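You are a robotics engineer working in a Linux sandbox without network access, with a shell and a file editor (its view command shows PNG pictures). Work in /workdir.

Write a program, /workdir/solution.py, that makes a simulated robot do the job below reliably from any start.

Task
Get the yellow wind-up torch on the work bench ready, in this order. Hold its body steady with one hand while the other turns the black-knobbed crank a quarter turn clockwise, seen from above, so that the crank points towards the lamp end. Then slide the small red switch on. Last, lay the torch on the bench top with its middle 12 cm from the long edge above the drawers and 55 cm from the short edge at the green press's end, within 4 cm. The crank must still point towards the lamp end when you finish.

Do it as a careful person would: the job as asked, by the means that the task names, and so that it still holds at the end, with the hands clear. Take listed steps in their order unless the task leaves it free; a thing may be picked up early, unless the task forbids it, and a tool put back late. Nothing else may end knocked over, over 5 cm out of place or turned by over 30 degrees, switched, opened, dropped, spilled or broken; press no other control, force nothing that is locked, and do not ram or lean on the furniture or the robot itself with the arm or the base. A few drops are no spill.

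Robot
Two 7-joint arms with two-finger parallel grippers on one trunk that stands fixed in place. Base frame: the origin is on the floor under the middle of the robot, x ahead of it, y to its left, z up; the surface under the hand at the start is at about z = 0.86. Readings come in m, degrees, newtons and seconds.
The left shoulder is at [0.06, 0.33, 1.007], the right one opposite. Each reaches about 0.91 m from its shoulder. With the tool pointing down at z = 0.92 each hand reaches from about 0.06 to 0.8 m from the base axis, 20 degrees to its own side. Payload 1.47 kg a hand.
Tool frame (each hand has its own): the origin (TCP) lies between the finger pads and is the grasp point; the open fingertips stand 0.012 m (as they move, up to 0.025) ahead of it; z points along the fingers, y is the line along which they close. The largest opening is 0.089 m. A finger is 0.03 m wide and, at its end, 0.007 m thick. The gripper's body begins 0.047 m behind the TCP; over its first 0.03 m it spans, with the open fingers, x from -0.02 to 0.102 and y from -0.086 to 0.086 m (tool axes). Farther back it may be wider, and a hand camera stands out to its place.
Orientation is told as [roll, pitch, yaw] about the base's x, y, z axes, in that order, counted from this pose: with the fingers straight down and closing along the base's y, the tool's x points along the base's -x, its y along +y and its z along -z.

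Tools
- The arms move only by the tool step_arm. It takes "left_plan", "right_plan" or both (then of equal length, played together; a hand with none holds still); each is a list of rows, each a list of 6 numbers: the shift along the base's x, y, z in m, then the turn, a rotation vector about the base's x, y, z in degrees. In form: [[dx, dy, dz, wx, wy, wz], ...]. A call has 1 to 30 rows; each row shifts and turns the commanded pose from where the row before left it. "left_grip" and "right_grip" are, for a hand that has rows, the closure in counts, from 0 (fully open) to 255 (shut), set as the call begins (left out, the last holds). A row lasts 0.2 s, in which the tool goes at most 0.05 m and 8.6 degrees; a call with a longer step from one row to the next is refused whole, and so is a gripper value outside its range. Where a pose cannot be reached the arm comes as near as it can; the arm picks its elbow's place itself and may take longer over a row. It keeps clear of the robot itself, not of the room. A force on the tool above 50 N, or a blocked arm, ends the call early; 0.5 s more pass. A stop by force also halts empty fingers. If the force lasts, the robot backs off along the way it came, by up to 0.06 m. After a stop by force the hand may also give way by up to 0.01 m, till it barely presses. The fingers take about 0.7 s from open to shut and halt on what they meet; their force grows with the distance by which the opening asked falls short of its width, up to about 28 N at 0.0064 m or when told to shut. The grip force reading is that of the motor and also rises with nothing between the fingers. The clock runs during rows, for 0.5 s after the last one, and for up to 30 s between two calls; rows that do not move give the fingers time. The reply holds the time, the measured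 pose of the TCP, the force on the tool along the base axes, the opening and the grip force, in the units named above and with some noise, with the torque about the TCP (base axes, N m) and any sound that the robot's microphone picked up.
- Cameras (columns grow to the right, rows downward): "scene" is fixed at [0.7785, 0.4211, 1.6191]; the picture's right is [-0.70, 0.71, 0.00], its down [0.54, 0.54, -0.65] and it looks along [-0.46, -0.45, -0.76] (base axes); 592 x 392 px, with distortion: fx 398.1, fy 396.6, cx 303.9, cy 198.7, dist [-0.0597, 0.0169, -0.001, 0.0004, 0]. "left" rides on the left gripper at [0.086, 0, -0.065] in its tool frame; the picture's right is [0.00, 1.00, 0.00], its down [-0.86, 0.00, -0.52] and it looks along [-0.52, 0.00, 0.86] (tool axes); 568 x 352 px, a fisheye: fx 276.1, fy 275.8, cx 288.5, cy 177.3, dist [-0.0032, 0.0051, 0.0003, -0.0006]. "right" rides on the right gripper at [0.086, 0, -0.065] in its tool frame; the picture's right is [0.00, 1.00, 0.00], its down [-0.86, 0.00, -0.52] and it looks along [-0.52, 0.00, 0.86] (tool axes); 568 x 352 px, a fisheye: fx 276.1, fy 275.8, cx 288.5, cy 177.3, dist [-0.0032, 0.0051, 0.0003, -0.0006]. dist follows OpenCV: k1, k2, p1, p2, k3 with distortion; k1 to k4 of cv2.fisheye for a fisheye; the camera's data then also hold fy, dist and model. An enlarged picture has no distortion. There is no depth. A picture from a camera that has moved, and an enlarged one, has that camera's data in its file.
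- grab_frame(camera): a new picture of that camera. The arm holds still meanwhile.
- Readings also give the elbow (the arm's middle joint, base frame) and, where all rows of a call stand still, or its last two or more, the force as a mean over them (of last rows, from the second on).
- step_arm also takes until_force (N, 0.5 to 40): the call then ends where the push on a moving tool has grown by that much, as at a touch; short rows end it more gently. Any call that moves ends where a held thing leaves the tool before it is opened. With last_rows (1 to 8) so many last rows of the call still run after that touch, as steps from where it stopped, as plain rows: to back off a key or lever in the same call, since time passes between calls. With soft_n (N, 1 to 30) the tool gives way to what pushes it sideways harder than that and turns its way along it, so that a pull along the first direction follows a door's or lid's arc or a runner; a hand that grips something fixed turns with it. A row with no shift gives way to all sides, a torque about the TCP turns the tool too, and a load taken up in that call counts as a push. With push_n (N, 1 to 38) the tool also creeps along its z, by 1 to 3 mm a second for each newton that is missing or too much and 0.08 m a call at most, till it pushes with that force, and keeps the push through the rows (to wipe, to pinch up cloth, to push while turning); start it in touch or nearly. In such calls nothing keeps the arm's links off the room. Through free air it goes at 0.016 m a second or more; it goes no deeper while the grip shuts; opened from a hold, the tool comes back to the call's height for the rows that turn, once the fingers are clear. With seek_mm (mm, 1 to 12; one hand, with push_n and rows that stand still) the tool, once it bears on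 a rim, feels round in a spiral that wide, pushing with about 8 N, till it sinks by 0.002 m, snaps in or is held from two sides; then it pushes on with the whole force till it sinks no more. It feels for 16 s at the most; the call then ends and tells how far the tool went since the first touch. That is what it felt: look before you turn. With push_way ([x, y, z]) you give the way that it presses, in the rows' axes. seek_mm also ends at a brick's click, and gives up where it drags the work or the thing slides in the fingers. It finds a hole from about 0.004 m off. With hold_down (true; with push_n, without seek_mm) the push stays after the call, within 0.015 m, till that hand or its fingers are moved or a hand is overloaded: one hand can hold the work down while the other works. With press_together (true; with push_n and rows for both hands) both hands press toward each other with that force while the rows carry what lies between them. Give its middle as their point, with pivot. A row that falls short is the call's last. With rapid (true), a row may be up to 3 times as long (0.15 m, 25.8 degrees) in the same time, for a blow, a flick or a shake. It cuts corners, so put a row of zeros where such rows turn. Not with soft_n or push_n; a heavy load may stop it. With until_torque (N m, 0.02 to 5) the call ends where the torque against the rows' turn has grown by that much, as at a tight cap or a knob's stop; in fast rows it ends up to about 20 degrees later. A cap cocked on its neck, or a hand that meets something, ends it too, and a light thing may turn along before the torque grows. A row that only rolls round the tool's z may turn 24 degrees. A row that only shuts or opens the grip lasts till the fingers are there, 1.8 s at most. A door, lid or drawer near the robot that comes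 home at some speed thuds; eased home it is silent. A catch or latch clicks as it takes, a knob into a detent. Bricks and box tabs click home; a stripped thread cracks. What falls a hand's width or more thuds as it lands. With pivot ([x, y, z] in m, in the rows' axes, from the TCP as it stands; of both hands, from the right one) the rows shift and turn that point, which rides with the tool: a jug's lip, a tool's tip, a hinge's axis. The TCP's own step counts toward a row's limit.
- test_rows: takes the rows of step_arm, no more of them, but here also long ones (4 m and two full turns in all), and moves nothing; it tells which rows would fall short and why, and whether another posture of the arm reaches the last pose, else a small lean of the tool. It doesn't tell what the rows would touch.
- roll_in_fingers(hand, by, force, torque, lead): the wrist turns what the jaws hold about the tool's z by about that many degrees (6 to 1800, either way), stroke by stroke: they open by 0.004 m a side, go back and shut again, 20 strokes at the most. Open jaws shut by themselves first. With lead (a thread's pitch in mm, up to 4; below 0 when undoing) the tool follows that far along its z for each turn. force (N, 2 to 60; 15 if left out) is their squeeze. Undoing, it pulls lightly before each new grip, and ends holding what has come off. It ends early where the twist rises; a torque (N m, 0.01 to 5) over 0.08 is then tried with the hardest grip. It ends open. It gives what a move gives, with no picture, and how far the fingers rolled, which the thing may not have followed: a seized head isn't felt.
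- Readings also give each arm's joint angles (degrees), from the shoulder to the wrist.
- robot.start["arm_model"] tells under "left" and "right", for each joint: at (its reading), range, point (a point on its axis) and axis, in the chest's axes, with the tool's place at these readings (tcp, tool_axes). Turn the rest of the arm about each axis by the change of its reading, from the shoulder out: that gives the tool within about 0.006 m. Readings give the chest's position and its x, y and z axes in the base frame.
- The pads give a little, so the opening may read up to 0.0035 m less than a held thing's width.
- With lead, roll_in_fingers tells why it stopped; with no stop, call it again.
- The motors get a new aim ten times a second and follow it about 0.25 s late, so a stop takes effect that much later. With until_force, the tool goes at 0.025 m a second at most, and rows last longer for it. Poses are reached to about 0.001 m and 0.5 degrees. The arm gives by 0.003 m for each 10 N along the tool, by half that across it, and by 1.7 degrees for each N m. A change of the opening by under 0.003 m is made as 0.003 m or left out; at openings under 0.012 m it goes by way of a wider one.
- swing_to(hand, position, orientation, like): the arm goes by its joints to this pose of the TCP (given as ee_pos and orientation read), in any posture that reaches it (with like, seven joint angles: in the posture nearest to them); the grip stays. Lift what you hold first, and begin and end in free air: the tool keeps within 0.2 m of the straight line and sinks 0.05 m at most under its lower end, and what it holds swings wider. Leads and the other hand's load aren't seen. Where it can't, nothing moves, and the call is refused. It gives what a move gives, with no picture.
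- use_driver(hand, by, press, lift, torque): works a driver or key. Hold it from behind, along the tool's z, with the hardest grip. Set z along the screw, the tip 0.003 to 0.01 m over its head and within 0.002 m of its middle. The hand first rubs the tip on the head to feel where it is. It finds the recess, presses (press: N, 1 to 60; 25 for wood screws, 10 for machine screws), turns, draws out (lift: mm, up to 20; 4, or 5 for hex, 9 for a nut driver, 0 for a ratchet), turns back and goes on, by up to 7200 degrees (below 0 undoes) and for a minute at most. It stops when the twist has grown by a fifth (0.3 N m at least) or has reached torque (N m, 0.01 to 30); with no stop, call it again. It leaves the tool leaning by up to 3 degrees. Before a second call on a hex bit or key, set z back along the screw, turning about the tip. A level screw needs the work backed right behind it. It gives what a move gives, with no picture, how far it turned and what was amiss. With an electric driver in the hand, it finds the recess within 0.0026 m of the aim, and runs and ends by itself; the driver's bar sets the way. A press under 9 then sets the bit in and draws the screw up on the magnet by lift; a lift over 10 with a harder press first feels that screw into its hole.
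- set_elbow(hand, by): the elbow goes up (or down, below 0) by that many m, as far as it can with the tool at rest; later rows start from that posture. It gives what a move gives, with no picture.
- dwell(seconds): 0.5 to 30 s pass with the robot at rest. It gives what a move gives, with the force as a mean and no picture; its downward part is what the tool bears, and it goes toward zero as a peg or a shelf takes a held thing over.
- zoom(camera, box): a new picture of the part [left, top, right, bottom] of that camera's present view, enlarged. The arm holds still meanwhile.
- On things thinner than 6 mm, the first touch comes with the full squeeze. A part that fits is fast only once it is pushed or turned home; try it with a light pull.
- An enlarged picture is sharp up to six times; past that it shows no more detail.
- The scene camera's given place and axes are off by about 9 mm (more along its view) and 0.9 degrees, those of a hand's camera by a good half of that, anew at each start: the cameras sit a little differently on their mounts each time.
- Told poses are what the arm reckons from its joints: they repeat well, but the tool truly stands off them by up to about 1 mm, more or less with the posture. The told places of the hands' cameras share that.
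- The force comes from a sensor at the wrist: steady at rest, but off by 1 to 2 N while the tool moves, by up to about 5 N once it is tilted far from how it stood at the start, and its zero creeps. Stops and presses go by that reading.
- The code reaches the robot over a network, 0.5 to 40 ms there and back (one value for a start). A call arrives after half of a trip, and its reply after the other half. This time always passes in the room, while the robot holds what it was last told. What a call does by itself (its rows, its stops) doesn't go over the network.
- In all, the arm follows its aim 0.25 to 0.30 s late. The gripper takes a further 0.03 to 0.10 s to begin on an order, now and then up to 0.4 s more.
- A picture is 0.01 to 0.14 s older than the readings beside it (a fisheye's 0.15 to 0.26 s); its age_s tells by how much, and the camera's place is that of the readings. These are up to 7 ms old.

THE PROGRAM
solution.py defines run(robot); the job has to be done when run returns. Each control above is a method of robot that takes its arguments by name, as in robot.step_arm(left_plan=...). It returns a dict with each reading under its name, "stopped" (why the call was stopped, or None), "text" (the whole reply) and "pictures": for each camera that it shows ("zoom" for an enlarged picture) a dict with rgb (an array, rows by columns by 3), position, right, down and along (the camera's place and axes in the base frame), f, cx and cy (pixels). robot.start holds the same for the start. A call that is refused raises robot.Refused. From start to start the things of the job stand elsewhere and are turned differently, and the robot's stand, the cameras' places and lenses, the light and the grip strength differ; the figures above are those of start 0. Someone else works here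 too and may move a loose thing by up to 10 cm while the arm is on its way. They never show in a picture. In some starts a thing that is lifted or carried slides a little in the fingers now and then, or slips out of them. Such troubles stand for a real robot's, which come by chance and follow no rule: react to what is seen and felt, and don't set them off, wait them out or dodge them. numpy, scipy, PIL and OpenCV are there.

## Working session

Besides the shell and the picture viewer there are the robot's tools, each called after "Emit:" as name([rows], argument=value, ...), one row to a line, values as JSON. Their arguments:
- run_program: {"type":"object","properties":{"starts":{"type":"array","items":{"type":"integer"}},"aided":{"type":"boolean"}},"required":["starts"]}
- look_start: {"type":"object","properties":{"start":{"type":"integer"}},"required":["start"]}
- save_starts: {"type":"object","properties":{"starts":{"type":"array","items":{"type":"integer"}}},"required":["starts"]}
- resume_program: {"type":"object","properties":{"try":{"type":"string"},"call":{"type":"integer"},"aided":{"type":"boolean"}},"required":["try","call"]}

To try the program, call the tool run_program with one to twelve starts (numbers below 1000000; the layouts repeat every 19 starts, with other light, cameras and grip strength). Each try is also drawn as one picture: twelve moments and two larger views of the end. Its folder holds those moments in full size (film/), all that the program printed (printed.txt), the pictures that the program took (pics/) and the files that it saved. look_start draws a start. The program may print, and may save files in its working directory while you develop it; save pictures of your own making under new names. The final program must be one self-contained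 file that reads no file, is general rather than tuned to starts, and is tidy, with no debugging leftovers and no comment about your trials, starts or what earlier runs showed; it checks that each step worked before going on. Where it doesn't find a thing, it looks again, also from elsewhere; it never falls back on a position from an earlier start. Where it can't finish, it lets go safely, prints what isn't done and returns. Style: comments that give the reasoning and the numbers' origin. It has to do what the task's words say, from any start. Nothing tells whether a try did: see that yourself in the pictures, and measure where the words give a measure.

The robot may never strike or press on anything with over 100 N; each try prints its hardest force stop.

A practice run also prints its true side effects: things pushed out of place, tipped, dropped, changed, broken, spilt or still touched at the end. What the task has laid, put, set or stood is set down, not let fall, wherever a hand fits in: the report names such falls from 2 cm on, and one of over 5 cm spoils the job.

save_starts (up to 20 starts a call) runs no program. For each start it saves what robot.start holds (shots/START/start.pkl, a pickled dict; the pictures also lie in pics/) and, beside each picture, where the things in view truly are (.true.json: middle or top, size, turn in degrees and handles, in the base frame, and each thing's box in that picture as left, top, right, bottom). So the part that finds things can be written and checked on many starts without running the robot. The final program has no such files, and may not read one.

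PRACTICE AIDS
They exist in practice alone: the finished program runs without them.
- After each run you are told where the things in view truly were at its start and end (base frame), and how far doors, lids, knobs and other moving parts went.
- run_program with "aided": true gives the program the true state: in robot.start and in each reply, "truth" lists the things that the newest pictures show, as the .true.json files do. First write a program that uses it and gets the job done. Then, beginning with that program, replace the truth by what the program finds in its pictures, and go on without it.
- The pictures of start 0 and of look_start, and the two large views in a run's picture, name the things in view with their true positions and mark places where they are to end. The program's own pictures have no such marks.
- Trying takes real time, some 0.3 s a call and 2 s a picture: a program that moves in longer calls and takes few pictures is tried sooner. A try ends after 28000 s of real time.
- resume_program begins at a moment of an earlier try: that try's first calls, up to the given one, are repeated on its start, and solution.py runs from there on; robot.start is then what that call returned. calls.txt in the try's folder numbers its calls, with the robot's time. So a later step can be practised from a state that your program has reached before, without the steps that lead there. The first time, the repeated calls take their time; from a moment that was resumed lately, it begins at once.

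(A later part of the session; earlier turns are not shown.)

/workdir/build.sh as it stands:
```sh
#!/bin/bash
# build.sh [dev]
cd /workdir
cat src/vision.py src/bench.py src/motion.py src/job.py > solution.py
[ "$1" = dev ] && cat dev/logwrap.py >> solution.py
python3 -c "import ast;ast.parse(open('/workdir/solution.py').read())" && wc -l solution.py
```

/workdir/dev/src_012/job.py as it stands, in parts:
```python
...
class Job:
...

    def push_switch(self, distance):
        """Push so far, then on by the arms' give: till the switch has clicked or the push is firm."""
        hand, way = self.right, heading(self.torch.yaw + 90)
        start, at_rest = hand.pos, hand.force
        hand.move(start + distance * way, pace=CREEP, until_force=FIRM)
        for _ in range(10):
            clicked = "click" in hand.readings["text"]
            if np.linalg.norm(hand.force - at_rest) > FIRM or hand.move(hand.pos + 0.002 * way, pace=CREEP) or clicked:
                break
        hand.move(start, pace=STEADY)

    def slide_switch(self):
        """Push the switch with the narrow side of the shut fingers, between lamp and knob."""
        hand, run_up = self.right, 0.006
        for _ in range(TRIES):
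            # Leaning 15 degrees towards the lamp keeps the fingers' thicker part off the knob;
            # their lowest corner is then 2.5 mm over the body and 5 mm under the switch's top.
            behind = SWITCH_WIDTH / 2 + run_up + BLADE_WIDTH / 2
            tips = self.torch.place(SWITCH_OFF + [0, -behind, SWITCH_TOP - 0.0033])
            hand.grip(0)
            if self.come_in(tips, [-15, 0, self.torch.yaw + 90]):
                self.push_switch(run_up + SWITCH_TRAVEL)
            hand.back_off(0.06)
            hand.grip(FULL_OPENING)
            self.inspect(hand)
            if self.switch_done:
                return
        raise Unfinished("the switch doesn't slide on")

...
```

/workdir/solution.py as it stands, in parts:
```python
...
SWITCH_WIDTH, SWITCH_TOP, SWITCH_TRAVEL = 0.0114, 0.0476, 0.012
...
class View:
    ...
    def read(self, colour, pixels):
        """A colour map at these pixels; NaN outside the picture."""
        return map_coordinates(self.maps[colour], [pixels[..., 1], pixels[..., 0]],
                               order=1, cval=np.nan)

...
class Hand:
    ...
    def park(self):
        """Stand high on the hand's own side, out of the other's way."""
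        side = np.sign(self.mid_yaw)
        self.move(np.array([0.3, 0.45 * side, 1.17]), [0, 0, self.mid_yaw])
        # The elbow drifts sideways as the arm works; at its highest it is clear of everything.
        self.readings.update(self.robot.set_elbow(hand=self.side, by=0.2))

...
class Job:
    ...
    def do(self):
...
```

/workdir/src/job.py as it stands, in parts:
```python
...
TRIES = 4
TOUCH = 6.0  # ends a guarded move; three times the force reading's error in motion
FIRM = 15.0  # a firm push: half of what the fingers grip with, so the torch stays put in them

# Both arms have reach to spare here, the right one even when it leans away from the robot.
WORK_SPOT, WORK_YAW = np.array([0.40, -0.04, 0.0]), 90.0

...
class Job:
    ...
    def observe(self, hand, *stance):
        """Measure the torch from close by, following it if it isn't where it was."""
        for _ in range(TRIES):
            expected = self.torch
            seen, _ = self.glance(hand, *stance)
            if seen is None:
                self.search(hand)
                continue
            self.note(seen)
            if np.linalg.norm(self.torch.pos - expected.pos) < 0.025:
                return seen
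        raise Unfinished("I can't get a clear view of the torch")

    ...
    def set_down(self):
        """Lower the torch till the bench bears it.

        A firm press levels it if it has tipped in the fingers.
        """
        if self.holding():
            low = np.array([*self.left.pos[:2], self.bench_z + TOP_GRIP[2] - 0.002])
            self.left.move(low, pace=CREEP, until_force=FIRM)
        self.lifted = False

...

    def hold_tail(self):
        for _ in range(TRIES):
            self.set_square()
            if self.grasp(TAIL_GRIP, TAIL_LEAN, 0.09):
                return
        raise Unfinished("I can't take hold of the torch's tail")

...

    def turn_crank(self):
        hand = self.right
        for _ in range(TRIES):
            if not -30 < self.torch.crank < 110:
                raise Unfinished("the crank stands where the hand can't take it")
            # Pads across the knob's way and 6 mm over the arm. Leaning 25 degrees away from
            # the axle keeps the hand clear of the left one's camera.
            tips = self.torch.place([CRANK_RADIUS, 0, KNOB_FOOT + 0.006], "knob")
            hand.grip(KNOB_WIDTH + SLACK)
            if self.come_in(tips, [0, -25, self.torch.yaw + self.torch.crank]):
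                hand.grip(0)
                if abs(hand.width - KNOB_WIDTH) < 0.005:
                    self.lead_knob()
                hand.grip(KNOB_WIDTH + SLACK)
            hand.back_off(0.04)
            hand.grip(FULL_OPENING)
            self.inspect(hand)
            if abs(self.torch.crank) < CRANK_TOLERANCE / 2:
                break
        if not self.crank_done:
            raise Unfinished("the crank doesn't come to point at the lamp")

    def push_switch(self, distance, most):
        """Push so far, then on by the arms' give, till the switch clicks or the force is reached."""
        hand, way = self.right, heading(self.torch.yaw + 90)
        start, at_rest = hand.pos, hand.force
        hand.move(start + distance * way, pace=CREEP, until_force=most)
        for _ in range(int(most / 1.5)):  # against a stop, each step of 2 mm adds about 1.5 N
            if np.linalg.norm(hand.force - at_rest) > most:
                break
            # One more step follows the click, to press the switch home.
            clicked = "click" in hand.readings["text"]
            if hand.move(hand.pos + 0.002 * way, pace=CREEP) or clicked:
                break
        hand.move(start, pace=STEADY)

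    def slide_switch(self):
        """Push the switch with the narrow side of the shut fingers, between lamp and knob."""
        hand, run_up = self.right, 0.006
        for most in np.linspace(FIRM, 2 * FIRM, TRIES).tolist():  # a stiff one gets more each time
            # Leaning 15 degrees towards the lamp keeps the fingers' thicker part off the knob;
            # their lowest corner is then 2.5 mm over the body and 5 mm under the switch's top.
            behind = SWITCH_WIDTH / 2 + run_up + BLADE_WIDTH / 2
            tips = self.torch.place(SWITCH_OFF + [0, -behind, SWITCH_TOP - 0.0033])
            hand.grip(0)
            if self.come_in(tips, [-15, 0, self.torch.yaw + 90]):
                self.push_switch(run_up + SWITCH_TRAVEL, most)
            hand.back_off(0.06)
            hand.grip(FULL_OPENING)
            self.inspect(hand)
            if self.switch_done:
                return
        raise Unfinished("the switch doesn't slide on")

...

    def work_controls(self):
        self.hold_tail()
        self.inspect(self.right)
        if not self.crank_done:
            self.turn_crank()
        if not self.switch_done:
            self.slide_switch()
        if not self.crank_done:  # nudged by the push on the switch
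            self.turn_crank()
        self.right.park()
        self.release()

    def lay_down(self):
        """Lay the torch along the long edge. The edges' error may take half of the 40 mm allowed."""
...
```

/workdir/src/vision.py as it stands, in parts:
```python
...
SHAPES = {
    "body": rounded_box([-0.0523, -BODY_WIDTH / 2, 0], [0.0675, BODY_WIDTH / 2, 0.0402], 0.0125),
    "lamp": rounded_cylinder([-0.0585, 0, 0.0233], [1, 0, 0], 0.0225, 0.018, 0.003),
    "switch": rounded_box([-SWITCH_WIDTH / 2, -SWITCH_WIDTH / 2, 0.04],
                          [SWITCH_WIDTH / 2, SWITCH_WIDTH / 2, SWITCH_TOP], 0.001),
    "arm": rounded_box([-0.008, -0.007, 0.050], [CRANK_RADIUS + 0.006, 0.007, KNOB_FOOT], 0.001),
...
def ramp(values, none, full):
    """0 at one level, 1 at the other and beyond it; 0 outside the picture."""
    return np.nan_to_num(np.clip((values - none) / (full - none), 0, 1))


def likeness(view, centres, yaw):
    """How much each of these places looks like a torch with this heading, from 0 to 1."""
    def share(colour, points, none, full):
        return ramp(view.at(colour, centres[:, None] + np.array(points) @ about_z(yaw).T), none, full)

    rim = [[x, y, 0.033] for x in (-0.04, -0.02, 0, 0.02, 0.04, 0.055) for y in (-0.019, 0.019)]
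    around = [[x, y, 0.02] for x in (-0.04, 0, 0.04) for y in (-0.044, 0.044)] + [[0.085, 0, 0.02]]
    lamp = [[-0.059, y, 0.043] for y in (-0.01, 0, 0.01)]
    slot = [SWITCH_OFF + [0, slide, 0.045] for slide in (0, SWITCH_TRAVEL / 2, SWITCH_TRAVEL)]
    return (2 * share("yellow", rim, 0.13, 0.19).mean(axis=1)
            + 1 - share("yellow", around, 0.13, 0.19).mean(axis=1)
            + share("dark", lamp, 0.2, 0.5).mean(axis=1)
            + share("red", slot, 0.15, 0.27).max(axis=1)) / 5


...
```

```bash
cd /workdir; grep -E 'push_switch|SEEN|TEXT heard' runs/018_start7/log.txt | sed -n '/push_switch/,$p' | sed -E 's/ q \[[^]]*\]//; s/work_controls\/slide_switch\///; s/\{.body.*\} //; s/oT.*ow/ow/' | cut -c1-175 | head -75
```

```text
100 151.7 push_switch/move r 13 {'until_force': 15.0} [0.4391, -0.1034, 0.9293] [-14.8, 0.5, -180.0] F [2.1, -0.7, 0.6] w 0.0 | oF [-4.1, -0.6, -0.1] ow 0.0519 
101 152.6 push_switch/move r 2  [0.4372, -0.1032, 0.9293] [-14.8, 0.5, -179.9] F [3.2, -1.0, -0.6] w 0.0 | oF [-4.5, -0.1, 0.6] ow 0.0519 
102 153.6 push_switch/move r 2  [0.4347, -0.103, 0.9292] [-14.8, 0.4, -179.9] F [3.1, 0.2, -0.3] w 0.0 | oF [-3.9, -0.9, 0.8] ow 0.0519 
      TEXT heard: click
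103 154.6 push_switch/move r 2  [0.434, -0.1032, 0.9295] [-14.9, 0.5, -180.0] F [4.6, -0.6, -0.4] w 0.0 | oF [-4.6, -0.6, 1.1] ow 0.0519 
104 155.5 push_switch/move r 2  [0.4535, -0.1013, 0.9293] [-15.1, -0.1, -179.7] F [-0.8, 0.3, -0.8] w 0.0 | oF [-0.2, -0.9, -0.5] ow 0.0519 
      SEEN [ 0.4204 -0.0605  0.8596] yaw 90.0 crank -1.0 slide 12.0 TRUE [0.421, -0.061, 0.883] 91.0 91.1 0.012
114 174.1 push_switch/move r 13 {'until_force': 20.0} [0.4373, -0.1032, 0.9288] [-15.0, 0.1, 179.8] F [0.3, -0.1, -0.6] w 0.0 | oF [-0.9, -0.9, -0.5] ow 0.0519 
115 175.0 push_switch/move r 2  [0.4364, -0.1034, 0.9288] [-15.0, 0.2, 179.9] F [1.2, -0.1, -0.5] w 0.0 | oF [-2.2, -1.4, -0.3] ow 0.0519 
116 176.0 push_switch/move r 2  [0.4349, -0.1034, 0.9288] [-15.0, 0.3, 179.8] F [3.1, -0.2, -0.5] w 0.0 | oF [-3.7, -0.7, -0.3] ow 0.0519 
117 176.9 push_switch/move r 2  [0.4332, -0.1038, 0.929] [-15.0, 0.5, 179.8] F [4.9, -0.7, -0.3] w 0.0 | oF [-5.6, -0.7, -0.3] ow 0.0519 
118 177.9 push_switch/move r 2  [0.4319, -0.1038, 0.9292] [-15.0, 0.5, 179.7] F [5.8, -1.4, -0.6] w 0.0 | oF [-7.0, 0.1, 0.9] ow 0.0519 
119 178.9 push_switch/move r 2  [0.4303, -0.1042, 0.9293] [-15.0, 0.6, 179.6] F [7.4, -1.4, -0.3] w 0.0 | oF [-7.7, 0.1, 1.2] ow 0.0519 
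120 179.8 push_switch/move r 2  [0.4286, -0.1043, 0.9294] [-15.0, 0.8, 179.6] F [8.4, -1.8, -0.2] w 0.0 | oF [-9.5, 0.2, 2.4] ow 0.0519 
121 180.8 push_switch/move r 2  [0.4277, -0.1046, 0.9291] [-15.0, 0.9, 179.6] F [9.8, -2.0, 0.0] w 0.0 | oF [-10.0, 0.4, 1.9] ow 0.0519 
122 181.8 push_switch/move r 2  [0.4263, -0.1049, 0.9293] [-15.0, 1.0, 179.6] F [10.9, -2.1, -0.2] w 0.0 | oF [-11.1, 1.0, 1.9] ow 0.0519 
123 182.7 push_switch/move r 2  [0.4245, -0.1053, 0.9292] [-15.0, 1.1, 179.6] F [11.9, -2.5, -0.6] w 0.0 | oF [-12.9, 1.4, 2.3] ow 0.0519 
124 183.7 push_switch/move r 2  [0.4233, -0.1053, 0.9296] [-15.0, 1.1, 179.6] F [13.2, -2.6, -0.9] w 0.0 | oF [-14.1, 1.9, 2.9] ow 0.0519 
125 184.7 push_switch/move r 2  [0.4216, -0.1056, 0.9295] [-15.0, 1.2, 179.5] F [14.2, -3.2, -0.6] w 0.0 | oF [-14.6, 1.7, 2.5] ow 0.0525 
126 185.6 push_switch/move r 2  [0.4199, -0.1057, 0.9296] [-15.0, 1.3, 179.4] F [15.6, -2.9, -0.2] w 0.0 | oF [-16.1, 2.2, 3.3] ow 0.0525 
127 186.6 push_switch/move r 2  [0.4187, -0.106, 0.93] [-14.9, 1.4, 179.4] F [16.5, -2.6, -0.1] w 0.0 | oF [-17.1, 2.0, 3.7] ow 0.0528 
128 187.8 push_switch/move r 3  [0.4481, -0.1, 0.9269] [-15.0, 0.0, -179.9] F [-0.6, 0.3, -0.9] w 0.0 | oF [0.4, -0.8, -0.1] ow 0.0525 
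      SEEN [ 0.4199 -0.061   0.8594] yaw 89.2 crank -1.0 slide 11.9 TRUE [0.42, -0.061, 0.883] 90.0 91.1 0.012
138 205.7 push_switch/move r 12 {'until_force': 25.0} [0.437, -0.1045, 0.9291] [-15.0, 0.2, 179.0] F [-0.7, 0.0, -0.4] w 0.0 | oF [-0.6, -0.8, -0.3] ow 0.0519 
139 206.7 push_switch/move r 2  [0.4356, -0.1038, 0.9291] [-15.0, 0.3, 179.0] F [1.8, -0.4, -0.6] w 0.0 | oF [-2.2, -0.9, 0.7] ow 0.0519 
140 207.7 push_switch/move r 2  [0.4343, -0.1045, 0.9292] [-15.0, 0.4, 178.9] F [2.6, 0.5, -0.7] w 0.0 | oF [-3.7, -1.1, 0.3] ow 0.0519 
141 208.6 push_switch/move r 2  [0.4324, -0.105, 0.9294] [-15.0, 0.6, 178.9] F [4.6, 0.0, -0.7] w 0.0 | oF [-4.8, -0.4, 1.0] ow 0.0519 
142 209.6 push_switch/move r 2  [0.4306, -0.1051, 0.9296] [-14.9, 0.6, 178.9] F [5.4, -0.8, -0.7] w 0.0 | oF [-6.6, 0.0, 1.2] ow 0.0519 
143 210.5 push_switch/move r 2  [0.429, -0.1051, 0.9296] [-14.9, 0.8, 178.8] F [7.0, -1.3, -0.7] w 0.0 | oF [-8.8, 0.4, 2.2] ow 0.0519 
144 211.5 push_switch/move r 2  [0.4286, -0.1049, 0.9295] [-14.9, 0.8, 178.8] F [7.4, -2.5, -0.8] w 0.0 | oF [-8.2, 0.7, 2.0] ow 0.0519 
145 212.5 push_switch/move r 2  [0.4269, -0.1054, 0.9296] [-15.0, 1.0, 178.7] F [9.1, -1.7, -0.7] w 0.0 | oF [-9.3, 0.3, 2.5] ow 0.0519 
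146 213.4 push_switch/move r 2  [0.4255, -0.1055, 0.9297] [-14.9, 1.1, 178.6] F [10.6, -1.7, -0.8] w 0.0 | oF [-11.3, 0.7, 2.8] ow 0.0519 
147 214.4 push_switch/move r 2  [0.4238, -0.1061, 0.9298] [-14.9, 1.2, 178.5] F [12.2, -1.5, -0.9] w 0.0 | oF [-13.4, 0.9, 3.4] ow 0.0519 
148 215.3 push_switch/move r 2  [0.4224, -0.1064, 0.9299] [-14.9, 1.3, 178.5] F [13.5, -1.5, -1.0] w 0.0 | oF [-13.9, 0.8, 3.1] ow 0.0519 
149 216.3 push_switch/move r 2  [0.4206, -0.1063, 0.9303] [-14.9, 1.3, 178.4] F [14.6, -2.7, -1.1] w 0.0 | oF [-15.2, 1.2, 3.4] ow 0.0525 
150 217.3 push_switch/move r 2  [0.4195, -0.1064, 0.9306] [-14.9, 1.4, 178.4] F [15.5, -2.5, -0.8] w 0.0 | oF [-16.3, 1.7, 4.0] ow 0.0525 
151 218.2 push_switch/move r 2  [0.4177, -0.1071, 0.9306] [-15.0, 1.5, 178.3] F [16.5, -2.2, -0.8] w 0.0 | oF [-16.8, 1.3, 3.7] ow 0.0528 
152 219.2 push_switch/move r 2  [0.4164, -0.1073, 0.9308] [-15.0, 1.6, 178.3] F [17.5, -2.5, -0.8] w 0.0 | oF [-18.0, 1.4, 4.6] ow 0.0531 
153 220.2 push_switch/move r 2  [0.4137, -0.1072, 0.9308] [-15.0, 1.6, 178.3] F [17.7, -2.7, -0.5] w 0.0 | oF [-18.8, 1.8, 4.3] ow 0.054 
154 221.2 push_switch/move r 2  [0.4121, -0.1073, 0.9308] [-14.9, 1.6, 178.3] F [17.3, -3.8, -0.3] w 0.0 | oF [-18.8, 2.1, 4.2] ow 0.0543 
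155 222.8 push_switch/move r 3  [0.4472, -0.1005, 0.9277] [-15.0, 0.2, 179.0] F [-0.8, 0.4, -0.3] w 0.0 | oF [0.1, -0.7, -0.2] ow 0.0519 
      SEEN [ 0.42   -0.0618  0.8592] yaw 89.2 crank -1.8 slide 11.9 TRUE [0.42, -0.062, 0.883] 90.0 91.9 0.012
166 241.8 push_switch/move r 12 {'until_force': 30.0} [0.4374, -0.1041, 0.9287] [-15.0, 0.0, 179.2] F [-0.3, 0.5, -0.7] w 0.0 | oF [-0.3, -1.9, 0.9] ow 0.0519 
167 242.8 push_switch/move r 2  [0.4358, -0.1043, 0.929] [-15.0, 0.1, 179.2] F [1.7, 0.3, -1.4] w 0.0 | oF [-1.5, -0.8, -0.1] ow 0.0519 
168 243.8 push_switch/move r 2  [0.4343, -0.1044, 0.9293] [-15.0, 0.2, 179.2] F [2.9, 1.4, -0.4] w 0.0 | oF [-3.2, -1.9, -0.2] ow 0.0519 
169 244.7 push_switch/move r 2  [0.4329, -0.1046, 0.9292] [-14.9, 0.3, 179.1] F [3.7, 0.4, -0.4] w 0.0 | oF [-4.2, -1.2, 1.5] ow 0.0519 
170 245.7 push_switch/move r 2  [0.4317, -0.1046, 0.9291] [-15.0, 0.4, 179.1] F [4.8, 0.5, -0.5] w 0.0 | oF [-5.6, -0.8, 2.0] ow 0.0519 
171 246.7 push_switch/move r 2  [0.4302, -0.1049, 0.929] [-15.0, 0.5, 179.0] F [6.3, -1.0, -0.5] w 0.0 | oF [-6.6, -0.6, 1.3] ow 0.0519 
172 247.6 push_switch/move r 2  [0.4289, -0.1051, 0.9293] [-15.0, 0.5, 178.7] F [8.5, -0.2, -0.3] w 0.0 | oF [-8.0, -0.2, 2.2] ow 0.0519 
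173 248.6 push_switch/move r 2  [0.4272, -0.1054, 0.9292] [-15.0, 0.7, 178.6] F [9.4, 0.3, -0.3] w 0.0 | oF [-9.4, -0.1, 2.4] ow 0.0519 
174 249.6 push_switch/move r 2  [0.4258, -0.1055, 0.9292] [-15.0, 0.8, 178.5] F [10.8, -0.5, -0.5] w 0.0 | oF [-10.9, 0.1, 3.0] ow 0.0519 
175 250.5 push_switch/move r 2  [0.4243, -0.106, 0.9294] [-15.0, 0.9, 178.4] F [12.3, -1.1, -0.1] w 0.0 | oF [-11.8, 0.1, 3.1] ow 0.0519 
176 251.5 push_switch/move r 2  [0.4227, -0.106, 0.9297] [-15.0, 0.9, 178.4] F [13.7, -1.5, -0.2] w 0.0 | oF [-13.6, 0.9, 3.7] ow 0.0519 
177 252.4 push_switch/move r 2  [0.4213, -0.1064, 0.9297] [-15.0, 1.0, 178.4] F [14.7, -1.4, -0.5] w 0.0 | oF [-14.8, 1.0, 3.7] ow 0.0525 
178 253.4 push_switch/move r 2  [0.4195, -0.1067, 0.9302] [-14.9, 1.1, 178.4] F [15.8, -1.4, -0.5] w 0.0 | oF [-16.0, 1.0, 4.3] ow 0.0525 
179 254.4 push_switch/move r 2  [0.4187, -0.1068, 0.93] [-15.0, 1.2, 178.3] F [16.8, -2.0, -0.6] w 0.0 | oF [-16.7, 1.1, 4.7] ow 0.0525 
180 255.3 push_switch/move r 2  [0.4166, -0.107, 0.9304] [-15.0, 1.3, 178.2] F [17.4, -2.4, -0.5] w 0.0 | oF [-17.7, 1.4, 5.4] ow 0.0528 
181 256.3 push_switch/move r 2  [0.4149, -0.1071, 0.9307] [-15.0, 1.2, 178.2] F [17.5, -2.7, -0.5] w 0.0 | oF [-18.4, 1.4, 5.6] ow 0.0537 
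182 257.2 push_switch/move r 2  [0.4124, -0.1074, 0.9303] [-15.0, 1.2, 178.3] F [17.3, -3.1, -0.2] w 0.0 | oF [-18.6, 1.9, 5.4] ow 0.0543 
183 258.2 push_switch/move r 2  [0.4102, -0.1074, 0.9303] [-15.0, 1.2, 178.3] F [17.2, -3.1, -0.5] w 0.0 | oF [-18.3, 1.9, 5.0] ow 0.0555 
184 259.1 push_switch/move r 2  [0.4083, -0.1074, 0.9302] [-14.9, 1.3, 178.2] F [18.3, -2.8, -0.6] w 0.0 | oF [-19.2, 2.1, 4.7] ow 0.0555 
185 260.1 push_switch/move r 2  [0.4056, -0.1073, 0.9296] [-14.9, 1.1, 178.2] F [16.1, -3.4, -4.6] w 0.0 | oF [-16.9, 3.0, 3.0] ow 0.0573 
186 261.1 push_switch/move r 2  [0.4038, -0.1072, 0.9297] [-14.9, 1.1, 178.2] F [16.0, -3.5, -5.0] w 0.0 | oF [-16.7, 2.9, 2.9] ow 0.0579 
187 263.0 push_switch/move r 4  [0.4486, -0.1006, 0.9284] [-15.0, -0.1, 179.0] F [-0.8, 0.5, -0.6] w 0.0 | oF [0.5, -0.3, 0.1] ow 0.0525 
      SEEN [ 0.4193 -0.0689  0.8594] yaw 88.5 crank 2.3 slide 11.7 TRUE [0.419, -0.069, 0.884] 89.0 88.3 0.012
      SEEN [ 0.4186 -0.0693  0.8597] yaw 89.1 crank 0.9 slide 12.2 TRUE [0.419, -0.069, 0.883] 89.0 88.9 0.012
      SEEN [ 0.4181 -0.0692  0.8606] yaw 89.0 crank 1.0 slide 12.0 TRUE [0.419, -0.069, 0.883] 89.0 88.9 0.012
      SEEN [0.6463 0.1303 0.86  ] yaw 44.3 crank 1.0 slide 12.2 TRUE [0.646, 0.13, 0.883] 44.0 88.7 0.012
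      SEEN [0.6464 0.1305 0.8597] yaw 44.1 crank 1.0 slide 12.1 TRUE [0.646, 0.13, 0.883] 44.0 88.7 0.012
```

```bash
cd /workdir; python3 - <<'E'
def sub(p,pairs):
    s=open(p).read()
    for a,b in pairs:
        assert s.count(a)==1,(p,a)
        s=s.replace(a,b)
    open(p,'w').write(s)
sub('src/job.py',[
('''FIRM = 15.0  # a firm push: half of what the fingers grip with, so the torch stays put in them
''','''FIRM = 15.0  # the hardest push; more on the switch would lever the left hand's fingers apart
'''),
('''    def push_switch(self, distance, most):
        """Push so far, then on by the arms' give, till the switch clicks or the force is reached."""
''','''    def push_switch(self, distance):
        """Push so far, then on by the arms' give, till the switch clicks or the push is firm."""
'''),
('until_force=most)','until_force=FIRM)'),
('''        for _ in range(int(most / 1.5)):  # against a stop, each step of 2 mm adds about 1.5 N
            if np.linalg.norm(hand.force - at_rest) > most:
''','''        for _ in range(13):  # each step of 2 mm adds about 1.2 N
            if np.linalg.norm(hand.force - at_rest) > FIRM:
'''),
('''        for most in np.linspace(FIRM, 2 * FIRM, TRIES).tolist():  # a stiff one gets more each time
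''','''        for _ in range(TRIES):
'''),
('self.push_switch(run_up + SWITCH_TRAVEL, most)','self.push_switch(run_up + SWITCH_TRAVEL)'),
('''TOUCH = 6.0  # ends''','''TOUCH = 6.0  # ends'''),
('''# Both arms have reach to spare here, the right one even when it leans away from the robot.
''','''# Chosen by the arms' reach: both have some to spare here, even with the hands leaning.
'''),
('''    def hold_tail(self):
''','''    def hold_tail(self):
        """Take the body by its tail and keep it on the bench, which steadies it too."""
'''),
('''    def turn_crank(self):
        hand = self.right
        for _ in range(TRIES):
            if not -30''','''    def turn_crank(self):
        """Take the crank round by its knob, and again from there if it has stopped short."""
        hand = self.right
        for _ in range(TRIES):
            # Nearer the tail the left hand is in the way.
            if not -30'''),
('''    def work_controls(self):
''','''    def work_controls(self):
        """Crank, then switch, with the body held throughout."""
'''),
('''        self.right.park()
        for _ in range(TRIES):
            if not (self.crank_done''','''        self.right.park()
        # The look after laying it down reads crank and switch again; what is amiss is redone.
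        for _ in range(TRIES):
            if not (self.crank_done'''),
])
E
./build.sh; grep -nE 'truth|pickle|open\(|_say|DEBUG|start [0-9]' solution.py; md5sum solution.py; sed -n '/^def spot_controls/,/^# For each part/p' solution.py
```

```text
860 solution.py
619d9de20fdfde6752d67044bdf5b8f4  solution.py
def spot_controls(view, torch):
    """The torch with the crank angle and switch place that suit the view best."""
    middle = SHAPES["knob"].mean(axis=0)
    knob = middle + 0.6 * (SHAPES["knob"][::10] - middle)
    arm = [[out, side, KNOB_FOOT] for out in np.arange(0.006, 0.028, 0.003) for side in (-0.002, 0.002)]
    lamp = cv2.convexHull(view.project(torch.place(SHAPES["lamp"])).astype(np.float32))

    def crank_likeness(crank):
        """The lamp and the other hand are as black as the knob, but no grey arm leads to them."""
        turned = replace(torch, crank=crank)
        pixels = view.project(turned.place(knob, "knob"))
        clear = np.array([cv2.pointPolygonTest(lamp, tuple(pixel), False) < 0 for pixel in pixels])
        return (np.mean(clear * ramp(view.read("dark", pixels), 0.1, 0.7))
                + np.mean(ramp(view.at("warm", turned.place(arm, "arm")), 0.18, 0.06)))

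    def redness(slide):
        return np.nansum(view.at("red", replace(torch, slide=slide).place(SHAPES["switch"], "switch")))

    return replace(torch, crank=max(range(-180, 180, 3), key=crank_likeness),
                   slide=max(np.linspace(0, SWITCH_TRAVEL, 7), key=redness))


# For each part: the colour map that falls at its outline, by how much at least (a quarter of
```

```bash
cd /workdir; python3 - <<'E'
def sub(p,pairs):
    s=open(p).read()
    for a,b in pairs:
        assert s.count(a)==1,(p,a)
        s=s.replace(a,b)
    open(p,'w').write(s)
sub('src/vision.py',[
('''    middle = SHAPES["knob"].mean(axis=0)
    knob = middle''','''    # Points well inside the knob and on the arm's top, so that a rough pose will do.
    middle = SHAPES["knob"].mean(axis=0)
    knob = middle'''),
('''        return (np.mean(clear * ramp(''','''        # Each ramp runs from the wood's level to that of black or grey.
        return (np.mean(clear * ramp('''),
('''    rim = [[x, y, 0.033]''','''    # Yellow along the rim and none around, black at the lamp, red somewhere in the slot.
    # Each ramp lies between the levels of the colour maps for wood and for that part.
    rim = [[x, y, 0.033]'''),
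])
E
./build.sh; md5sum solution.py; cp solution.py dev/solution_final_candidate.py
```

```text
864 solution.py
5be7477d9bd898262b822e7c8fb84cbe  solution.py
```

Emit:
run_program(starts=[304,305,306,307,308,309,310,311,312,313])

```text
start 304: the program ran to its end; ended at 194 s after 130 calls; force stops 0; side effects: none; picture: runs/019_start304/film.png
truly, at the start (base frame, m): wind-up torch middle [0.414, 0.041, 0.883], turned 18.0 degrees; torch crank middle [0.448, 0.025, 0.917], turned to 0.0 degrees (shut 0.0, open 360.0); torch switch middle [0.382, 0.022, 0.904], slid to -0.0 (shut 0.0, open 0.012); bench top top [0.958, 0.527, 0.86], turned 45.0 degrees
truly, at the end (base frame, m): wind-up torch middle [0.641, 0.21, 0.883], turned 44.0 degrees; torch crank middle [0.642, 0.211, 0.917], turned to 89.6 degrees (shut 0.0, open 360.0); torch switch middle [0.612, 0.188, 0.904], slid to 0.012 (shut 0.0, open 0.012); bench top top [0.958, 0.527, 0.86], turned 45.0 degrees; kitchen scale tare button middle [0.593, -0.388, 0.879], slid to -0.0 (shut 0.0, open 0.002)
truly, parts that move: torch crank turns from 0 (shut) to 360 (open) degrees: 0 at the start, -0.2 to 89.6 on the way, 89.6 at the end; torch switch slides from 0 (shut) to 12 (open) mm: -0 at the start, -0 to 12 on the way, 12 at the end; kitchen scale tare button slides from 0 (shut) to 2 (open) mm: -0 at the start, -0 to -0 on the way, -0 at the end; bench far right top drawer slides from 0 (shut) to 347 (open) mm: 0 at the start, 0 to 0 on the way, 0 at the end; press ram slides from 0 (shut) to 80 (open) mm: -0 at the start, -0 to -0 on the way, -0 at the end; print button slides from 0 (shut) to 3 (open) mm: -0 at the start, -0 to -0 on the way, -0 at the end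; label word dial turns from -60 (shut) to 60 (open) degrees: -0 at the start, -0 to -0 on the way, -0 at the end
Done: switch on, crank 0 degrees off the lamp, middle 12.1 cm from the long edge and 54.9 cm from the short one.

start 305: the program ran to its end; ended at 224 s after 156 calls; force stops 0; side effects: none; picture: runs/019_start305/film.png
truly, at the start (base frame, m): wind-up torch middle [0.476, 0.045, 0.883], turned -132.0 degrees; torch crank middle [0.438, 0.042, 0.917], turned to 0.0 degrees (shut 0.0, open 360.0); torch switch middle [0.493, 0.077, 0.904], slid to 0.0 (shut 0.0, open 0.012); bench top top [0.958, 0.527, 0.86], turned 45.0 degrees
truly, at the end (base frame, m): wind-up torch middle [0.646, 0.214, 0.883], turned 45.0 degrees; torch crank middle [0.648, 0.215, 0.917], turned to 88.9 degrees (shut 0.0, open 360.0); torch switch middle [0.618, 0.192, 0.904], slid to 0.012 (shut 0.0, open 0.012); bench top top [0.958, 0.527, 0.86], turned 45.0 degrees; kitchen scale tare button middle [0.593, -0.388, 0.879], slid to -0.0 (shut 0.0, open 0.002)
truly, parts that move: torch crank turns from 0 (shut) to 360 (open) degrees: 0 at the start, -2.2 to 89 on the way, 88.9 at the end; torch switch slides from 0 (shut) to 12 (open) mm: 0 at the start, 0 to 12 on the way, 12 at the end; kitchen scale tare button slides from 0 (shut) to 2 (open) mm: -0 at the start, -0 to -0 on the way, -0 at the end; bench far right top drawer slides from 0 (shut) to 347 (open) mm: 0 at the start, 0 to 0 on the way, 0 at the end; press ram slides from 0 (shut) to 80 (open) mm: -0 at the start, -0 to -0 on the way, -0 at the end; print button slides from 0 (shut) to 3 (open) mm: -0 at the start, -0 to -0 on the way, -0 at the end; label word dial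 turns from -60 (shut) to 60 (open) degrees: -0 at the start, -0 to -0 on the way, -0 at the end; battery test button slides from 0 (shut) to 3 (open) mm: -0 at the start, -0 to -0 on the way, -0 at the end
Done: switch on, crank 1 degrees off the lamp, middle 12.1 cm from the long edge and 54.9 cm from the short one.

start 306: the program ran to its end; ended at 192 s after 127 calls; force stops 0; side effects: none; picture: runs/019_start306/film.png
truly, at the start (base frame, m): wind-up torch middle [0.346, -0.084, 0.883], turned 161.0 degrees; torch crank middle [0.328, -0.051, 0.917], turned to 0.0 degrees (shut 0.0, open 360.0); torch switch middle [0.382, -0.088, 0.904], slid to -0.0 (shut 0.0, open 0.012); bench top top [0.958, 0.527, 0.86], turned 45.0 degrees
truly, at the end (base frame, m): wind-up torch middle [0.647, 0.216, 0.883], turned 44.0 degrees; torch crank middle [0.648, 0.217, 0.917], turned to 90.0 degrees (shut 0.0, open 360.0); torch switch middle [0.619, 0.194, 0.904], slid to 0.012 (shut 0.0, open 0.012); bench top top [0.958, 0.527, 0.86], turned 45.0 degrees; kitchen scale tare button middle [0.593, -0.388, 0.879], slid to -0.0 (shut 0.0, open 0.002)
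truly, parts that move: torch crank turns from 0 (shut) to 360 (open) degrees: 0 at the start, -0.2 to 90 on the way, 90 at the end; torch switch slides from 0 (shut) to 12 (open) mm: -0 at the start, -0 to 12 on the way, 12 at the end; kitchen scale tare button slides from 0 (shut) to 2 (open) mm: -0 at the start, -0 to -0 on the way, -0 at the end; bench far right top drawer slides from 0 (shut) to 347 (open) mm: 0 at the start, 0 to 0 on the way, 0 at the end; label word dial turns from -60 (shut) to 60 (open) degrees: -0 at the start, -0 to -0 on the way, -0 at the end; battery test button slides from 0 (shut) to 3 (open) mm: -0 at the start, -0 to -0 on the way, -0 at the end; print button slides from 0 (shut) to 3 (open) mm: -0 at the start, -0 to -0 on the way, -0 at the end
Done: switch on, crank 0 degrees off the lamp, middle 12.1 cm from the long edge and 55.1 cm from the short one.

start 307: the program ran to its end; ended at 191 s after 130 calls; force stops 0; side effects: none; picture: runs/019_start307/film.png
truly, at the start (base frame, m): wind-up torch middle [0.421, 0.045, 0.883], turned -136.0 degrees; torch crank middle [0.384, 0.044, 0.917], turned to 0.0 degrees (shut 0.0, open 360.0); torch switch middle [0.441, 0.075, 0.904], slid to -0.0 (shut 0.0, open 0.012); bench top top [0.923, 0.491, 0.86], turned 45.0 degrees
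truly, at the end (base frame, m): wind-up torch middle [0.604, 0.179, 0.883], turned 45.0 degrees; torch crank middle [0.605, 0.18, 0.917], turned to 89.0 degrees (shut 0.0, open 360.0); torch switch middle [0.576, 0.156, 0.904], slid to 0.012 (shut 0.0, open 0.012); bench top top [0.923, 0.491, 0.86], turned 45.0 degrees; kitchen scale tare button middle [0.558, -0.424, 0.879], slid to -0.0 (shut 0.0, open 0.002)
truly, parts that move: torch crank turns from 0 (shut) to 360 (open) degrees: 0 at the start, -2.1 to 89.5 on the way, 89 at the end; torch switch slides from 0 (shut) to 12 (open) mm: -0 at the start, -0 to 12 on the way, 12 at the end; kitchen scale tare button slides from 0 (shut) to 2 (open) mm: -0 at the start, -0 to -0 on the way, -0 at the end; bench far right top drawer slides from 0 (shut) to 347 (open) mm: 0 at the start, 0 to 0 on the way, 0 at the end; press ram slides from 0 (shut) to 80 (open) mm: -0 at the start, -0 to -0 on the way, -0 at the end; print button slides from 0 (shut) to 3 (open) mm: -0 at the start, -0 to -0 on the way, -0 at the end; label word dial turns from -60 (shut) to 60 (open) degrees: -0 at the start, -0 to -0 on the way, -0 at the end
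Done: switch on, crank 0 degrees off the lamp, middle 12.0 cm from the long edge and 54.8 cm from the short one.

start 308: the program ran to its end; ended at 190 s after 128 calls; force stops 0; side effects: none; picture: runs/019_start308/film.png
truly, at the start (base frame, m): wind-up torch middle [0.5, -0.007, 0.883], turned -176.0 degrees; torch crank middle [0.47, 0.017, 0.917], turned to 0.0 degrees (shut 0.0, open 360.0); torch switch middle [0.534, 0.004, 0.904], slid to -0.0 (shut 0.0, open 0.012); bench top top [0.958, 0.527, 0.86], turned 45.0 degrees
truly, at the end (base frame, m): wind-up torch middle [0.632, 0.207, 0.883], turned 44.0 degrees; torch crank middle [0.634, 0.208, 0.917], turned to 90.1 degrees (shut 0.0, open 360.0); torch switch middle [0.604, 0.185, 0.904], slid to 0.012 (shut 0.0, open 0.012); bench top top [0.958, 0.527, 0.86], turned 45.0 degrees; kitchen scale tare button middle [0.593, -0.388, 0.879], slid to -0.0 (shut 0.0, open 0.002)
truly, parts that move: torch crank turns from 0 (shut) to 360 (open) degrees: 0 at the start, 0 to 90.6 on the way, 90.1 at the end; torch switch slides from 0 (shut) to 12 (open) mm: -0 at the start, -0 to 12 on the way, 12 at the end; kitchen scale tare button slides from 0 (shut) to 2 (open) mm: -0 at the start, -0 to -0 on the way, -0 at the end; bench far right top drawer slides from 0 (shut) to 347 (open) mm: 0 at the start, 0 to 0 on the way, 0 at the end; press ram slides from 0 (shut) to 80 (open) mm: -0 at the start, -0 to -0 on the way, -0 at the end; print button slides from 0 (shut) to 3 (open) mm: -0 at the start, -0 to -0 on the way, -0 at the end; label word dial turns from -60 (shut) to 60 (open) degrees: -0 at the start, -0 to -0 on the way, -0 at the end
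Done: switch on, crank 0 degrees off the lamp, middle 11.9 cm from the long edge and 55.0 cm from the short one.

start 309: the program ran to its end; ended at 201 s after 133 calls; force stops 0; side effects: none; picture: runs/019_start309/film.png
truly, at the start (base frame, m): wind-up torch middle [0.482, 0.088, 0.883], turned -107.0 degrees; torch crank middle [0.449, 0.069, 0.917], turned to 0.0 degrees (shut 0.0, open 360.0); torch switch middle [0.484, 0.124, 0.904], slid to -0.0 (shut 0.0, open 0.012); bench top top [0.994, 0.491, 0.86], turned 45.0 degrees
truly, at the end (base frame, m): wind-up torch middle [0.681, 0.167, 0.883], turned 44.0 degrees; torch crank middle [0.682, 0.168, 0.917], turned to 90.3 degrees (shut 0.0, open 360.0); torch switch middle [0.653, 0.145, 0.904], slid to 0.012 (shut 0.0, open 0.012); bench top top [0.994, 0.491, 0.86], turned 45.0 degrees; kitchen scale tare button middle [0.629, -0.424, 0.879], slid to -0.0 (shut 0.0, open 0.002)
truly, parts that move: torch crank turns from 0 (shut) to 360 (open) degrees: 0 at the start, -1 to 90.3 on the way, 90.3 at the end; torch switch slides from 0 (shut) to 12 (open) mm: -0 at the start, -0 to 12 on the way, 12 at the end; kitchen scale tare button slides from 0 (shut) to 2 (open) mm: -0 at the start, -0 to -0 on the way, -0 at the end; bench far right top drawer slides from 0 (shut) to 347 (open) mm: 0 at the start, 0 to 0 on the way, 0 at the end; bench far right second drawer slides from 0 (shut) to 347 (open) mm: 0 at the start, 0 to 0 on the way, 0 at the end; battery test button slides from 0 (shut) to 3 (open) mm: -0 at the start, -0 to -0 on the way, -0 at the end; print button slides from 0 (shut) to 3 (open) mm: -0 at the start, -0 to -0 on the way, -0 at the end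; label word dial turns from -60 (shut) to 60 (open) degrees: -0 at the start, -0 to -0 on the way, -0 at the end
Done: switch on, crank 0 degrees off the lamp, middle 12.0 cm from the long edge and 55.0 cm from the short one.

start 310: the program ran to its end; ended at 234 s after 161 calls; force stops 0; side effects: none; picture: runs/019_start310/film.png
truly, at the start (base frame, m): wind-up torch middle [0.431, -0.032, 0.883], turned -86.0 degrees; torch crank middle [0.407, -0.061, 0.917], turned to 0.0 degrees (shut 0.0, open 360.0); torch switch middle [0.421, 0.003, 0.904], slid to -0.0 (shut 0.0, open 0.012); bench top top [0.958, 0.527, 0.86], turned 45.0 degrees; kitchen scale tare button middle [0.593, -0.388, 0.879], slid to -0.0 (shut 0.0, open 0.002)
truly, at the end (base frame, m): wind-up torch middle [0.64, 0.208, 0.883], turned 45.0 degrees; torch crank middle [0.642, 0.209, 0.917], turned to 89.3 degrees (shut 0.0, open 360.0); torch switch middle [0.613, 0.185, 0.904], slid to 0.012 (shut 0.0, open 0.012); bench top top [0.958, 0.527, 0.86], turned 45.0 degrees; kitchen scale tare button middle [0.593, -0.388, 0.879], slid to -0.0 (shut 0.0, open 0.002)
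truly, parts that move: torch crank turns from 0 (shut) to 360 (open) degrees: 0 at the start, -10.1 to 89.6 on the way, 89.3 at the end; torch switch slides from 0 (shut) to 12 (open) mm: -0 at the start, -0 to 12 on the way, 12 at the end; kitchen scale tare button slides from 0 (shut) to 2 (open) mm: -0 at the start, -0 to -0 on the way, -0 at the end; bench far right top drawer slides from 0 (shut) to 347 (open) mm: 0 at the start, 0 to 0 on the way, 0 at the end; press ram slides from 0 (shut) to 80 (open) mm: -0 at the start, -0 to -0 on the way, -0 at the end; print button slides from 0 (shut) to 3 (open) mm: -0 at the start, -0 to -0 on the way, -0 at the end; label word dial turns from -60 (shut) to 60 (open) degrees: -0 at the start, -0 to -0 on the way, -0 at the end
Done: switch on, crank 1 degrees off the lamp, middle 12.0 cm from the long edge and 55.1 cm from the short one.

start 311: the program ran to its end; ended at 232 s after 158 calls; force stops 0; side effects: none; picture: runs/019_start311/film.png
truly, at the start (base frame, m): wind-up torch middle [0.492, 0.021, 0.883], turned -25.0 degrees; torch crank middle [0.507, -0.013, 0.917], turned to 0.0 degrees (shut 0.0, open 360.0); torch switch middle [0.457, 0.029, 0.904], slid to -0.0 (shut 0.0, open 0.012); bench top top [0.958, 0.456, 0.86], turned 45.0 degrees
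truly, at the end (base frame, m): wind-up torch middle [0.645, 0.145, 0.883], turned 45.0 degrees; torch crank middle [0.645, 0.147, 0.917], turned to 92.2 degrees (shut 0.0, open 360.0); torch switch middle [0.617, 0.123, 0.904], slid to 0.012 (shut 0.0, open 0.012); bench top top [0.958, 0.456, 0.86], turned 45.0 degrees; kitchen scale tare button middle [0.593, -0.459, 0.879], slid to -0.0 (shut 0.0, open 0.002)
truly, parts that move: torch crank turns from 0 (shut) to 360 (open) degrees: 0 at the start, -2.4 to 92.2 on the way, 92.2 at the end; torch switch slides from 0 (shut) to 12 (open) mm: -0 at the start, -0 to 12 on the way, 12 at the end; kitchen scale tare button slides from 0 (shut) to 2 (open) mm: -0 at the start, -0 to -0 on the way, -0 at the end; bench far right top drawer slides from 0 (shut) to 347 (open) mm: 0 at the start, 0 to 0 on the way, 0 at the end; bench far right second drawer slides from 0 (shut) to 347 (open) mm: 0 at the start, 0 to 0 on the way, 0 at the end; press ram slides from 0 (shut) to 80 (open) mm: -0 at the start, -0 to -0 on the way, -0 at the end; battery test button slides from 0 (shut) to 3 (open) mm: -0 at the start, -0 to -0 on the way, -0 at the end; print button slides from 0 (shut) to 3 (open) mm: -0 at the start, -0 to -0 on the way, -0 at the end
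Done: switch on, crank 2 degrees off the lamp, middle 12.1 cm from the long edge and 55.0 cm from the short one.

start 312: the program ran to its end; ended at 246 s after 179 calls; force stops 0; side effects: none; picture: runs/019_start312/film.png
truly, at the start (base frame, m): wind-up torch middle [0.327, -0.119, 0.883], turned 113.0 degrees; torch crank middle [0.341, -0.084, 0.917], turned to 0.0 degrees (shut 0.0, open 360.0); torch switch middle [0.349, -0.149, 0.904], slid to -0.0 (shut 0.0, open 0.012); bench top top [0.958, 0.456, 0.86], turned 45.0 degrees
truly, at the end (base frame, m): wind-up torch middle [0.645, 0.141, 0.883], turned 45.0 degrees; torch crank middle [0.647, 0.142, 0.917], turned to 88.8 degrees (shut 0.0, open 360.0); torch switch middle [0.617, 0.119, 0.904], slid to 0.012 (shut 0.0, open 0.012); bench top top [0.958, 0.456, 0.86], turned 45.0 degrees; kitchen scale tare button middle [0.593, -0.459, 0.879], slid to -0.0 (shut 0.0, open 0.002)
truly, parts that move: torch crank turns from 0 (shut) to 360 (open) degrees: 0 at the start, -2.9 to 89.2 on the way, 88.8 at the end; torch switch slides from 0 (shut) to 12 (open) mm: -0 at the start, -0 to 12 on the way, 12 at the end; kitchen scale tare button slides from 0 (shut) to 2 (open) mm: -0 at the start, -0 to -0 on the way, -0 at the end; bench far right top drawer slides from 0 (shut) to 347 (open) mm: 0 at the start, 0 to 0 on the way, 0 at the end; bench far right second drawer slides from 0 (shut) to 347 (open) mm: 0 at the start, 0 to 0 on the way, 0 at the end; press ram slides from 0 (shut) to 80 (open) mm: -0 at the start, -0 to -0 on the way, -0 at the end; battery test button slides from 0 (shut) to 3 (open) mm: -0 at the start, -0 to -0 on the way, -0 at the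 end; print button slides from 0 (shut) to 3 (open) mm: -0 at the start, -0 to -0 on the way, -0 at the end
Done: switch on, crank 1 degrees off the lamp, middle 12.0 cm from the long edge and 55.1 cm from the short one.

start 313: the program ran to its end; ended at 212 s after 147 calls; force stops 0; side effects: none; picture: runs/019_start313/film.png
truly, at the start (base frame, m): wind-up torch middle [0.449, 0.03, 0.883], turned 78.0 degrees; torch crank middle [0.48, 0.052, 0.917], turned to 0.0 degrees (shut 0.0, open 360.0); torch switch middle [0.45, -0.006, 0.904], slid to -0.0 (shut 0.0, open 0.012); bench top top [0.958, 0.527, 0.86], turned 45.0 degrees
truly, at the end (base frame, m): wind-up torch middle [0.643, 0.213, 0.883], turned 44.0 degrees; torch crank middle [0.645, 0.214, 0.917], turned to 89.3 degrees (shut 0.0, open 360.0); torch switch middle [0.615, 0.191, 0.904], slid to 0.012 (shut 0.0, open 0.012); bench top top [0.958, 0.527, 0.86], turned 45.0 degrees; kitchen scale tare button middle [0.593, -0.388, 0.879], slid to -0.0 (shut 0.0, open 0.002)
truly, parts that move: torch crank turns from 0 (shut) to 360 (open) degrees: 0 at the start, -0.1 to 89.8 on the way, 89.3 at the end; torch switch slides from 0 (shut) to 12 (open) mm: -0 at the start, -0 to 12 on the way, 12 at the end; kitchen scale tare button slides from 0 (shut) to 2 (open) mm: -0 at the start, -0 to -0 on the way, -0 at the end; bench far right top drawer slides from 0 (shut) to 347 (open) mm: 0 at the start, 0 to 0 on the way, 0 at the end; bench far right second drawer slides from 0 (shut) to 347 (open) mm: 0 at the start, 0 to 0 on the way, 0 at the end; press ram slides from 0 (shut) to 80 (open) mm: -0 at the start, -0 to -0 on the way, -0 at the end; print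 button slides from 0 (shut) to 3 (open) mm: -0 at the start, -0 to -0 on the way, -0 at the end; label word dial turns from -60 (shut) to 60 (open) degrees: -0 at the start, -0 to -0 on the way, -0 at the end
Done: switch on, crank 0 degrees off the lamp, middle 12.0 cm from the long edge and 55.0 cm from the short one.
```

View /workdir/runs/019_start312/film.png

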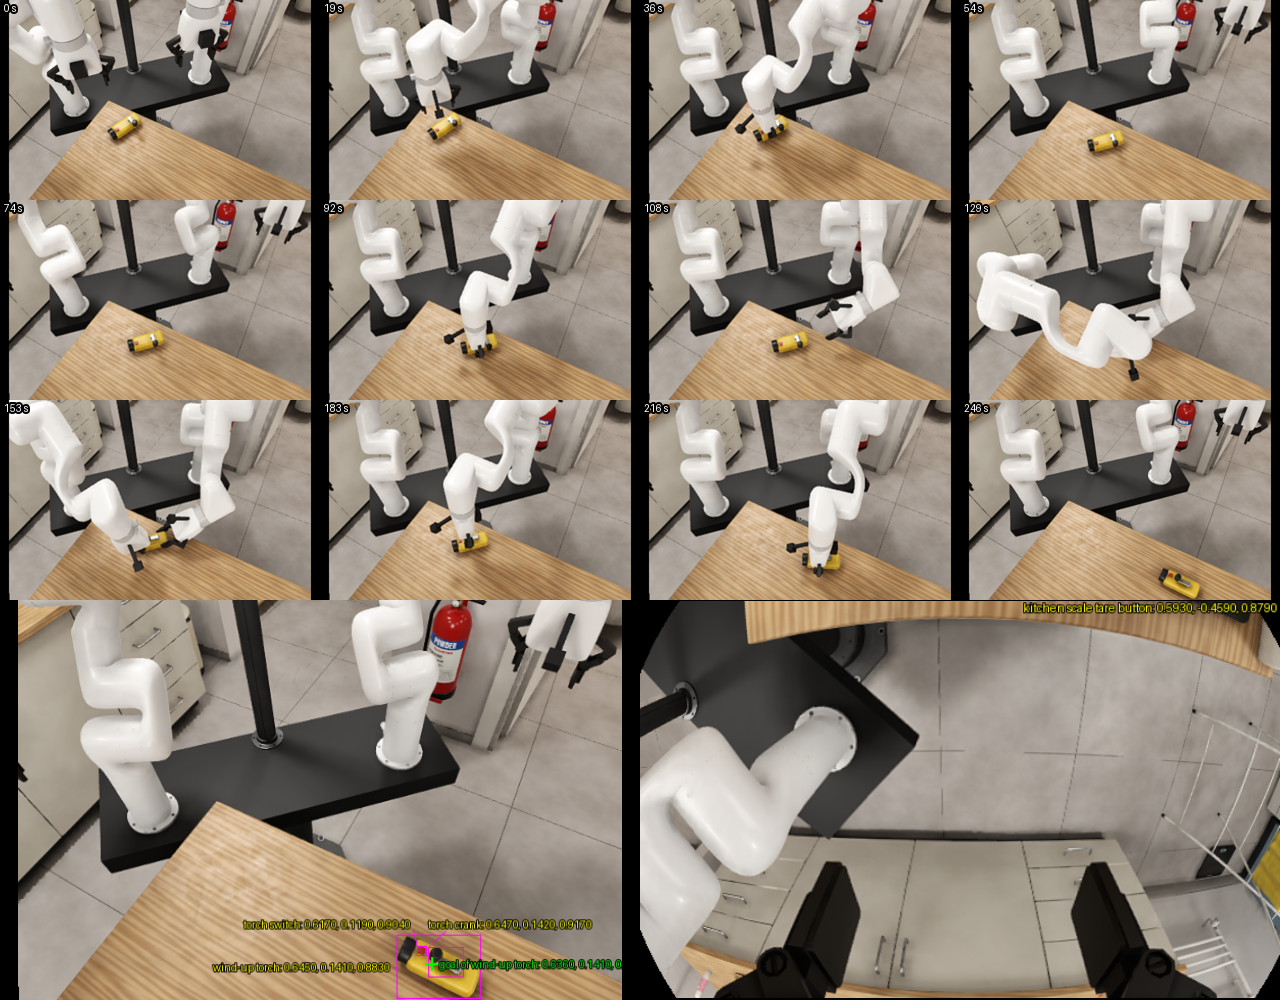

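```bash
cd /workdir; ls runs/019_start312 runs/019_start312/pics | head -20; sed -n '20,48p' runs/019_start312/calls.txt | cut -c1-220; cat runs/019_start312/pics/$(ls runs/019_start312/pics | grep json | sed -n 5p) | head -c 900
```

```text
runs/019_start312:
calls.txt
film
film.png
pics
printed.txt
solution.py

runs/019_start312/pics:
000_left.json
000_left.png
000_right.json
000_right.png
000_scene.json
000_scene.png
007_left.json
007_left.png
011_left.json
011_left.png
016_left.json
20 30.2 s dwell
21 30.2 s grab_frame
22 32.2 s step_arm
23 33.3 s step_arm
24 34.5 s step_arm
25 35.6 s step_arm
26 36.7 s step_arm
27 37.9 s step_arm
28 39.0 s step_arm
29 40.1 s step_arm
30 41.2 s dwell
31 42.2 s dwell
32 44.2 s step_arm
33 45.5 s step_arm
34 47.1 s step_arm
35 47.8 s step_arm
36 48.8 s dwell
37 49.8 s dwell
38 49.8 s grab_frame
39 53.5 s step_arm
40 54.8 s set_elbow
41 57.4 s step_arm
42 58.4 s dwell
43 58.4 s grab_frame
44 62.0 s step_arm
45 63.0 s dwell
46 64.0 s dwell
47 64.0 s grab_frame
48 67.3 s step_arm
{"position": [0.3265, -0.0994, 1.1064], "right": [-1.0, -0.0012, -0.0029], "down": [-0.0013, 0.9997, 0.0264], "along": [0.0028, 0.0264, -0.9997], "f": 276.1, "cx": 288.5, "cy": 177.3, "fy": 275.8, "dist": [-0.0032, 0.0051, 0.0003, -0.0006], "model": "fisheye", "age_s": 0.227}
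```

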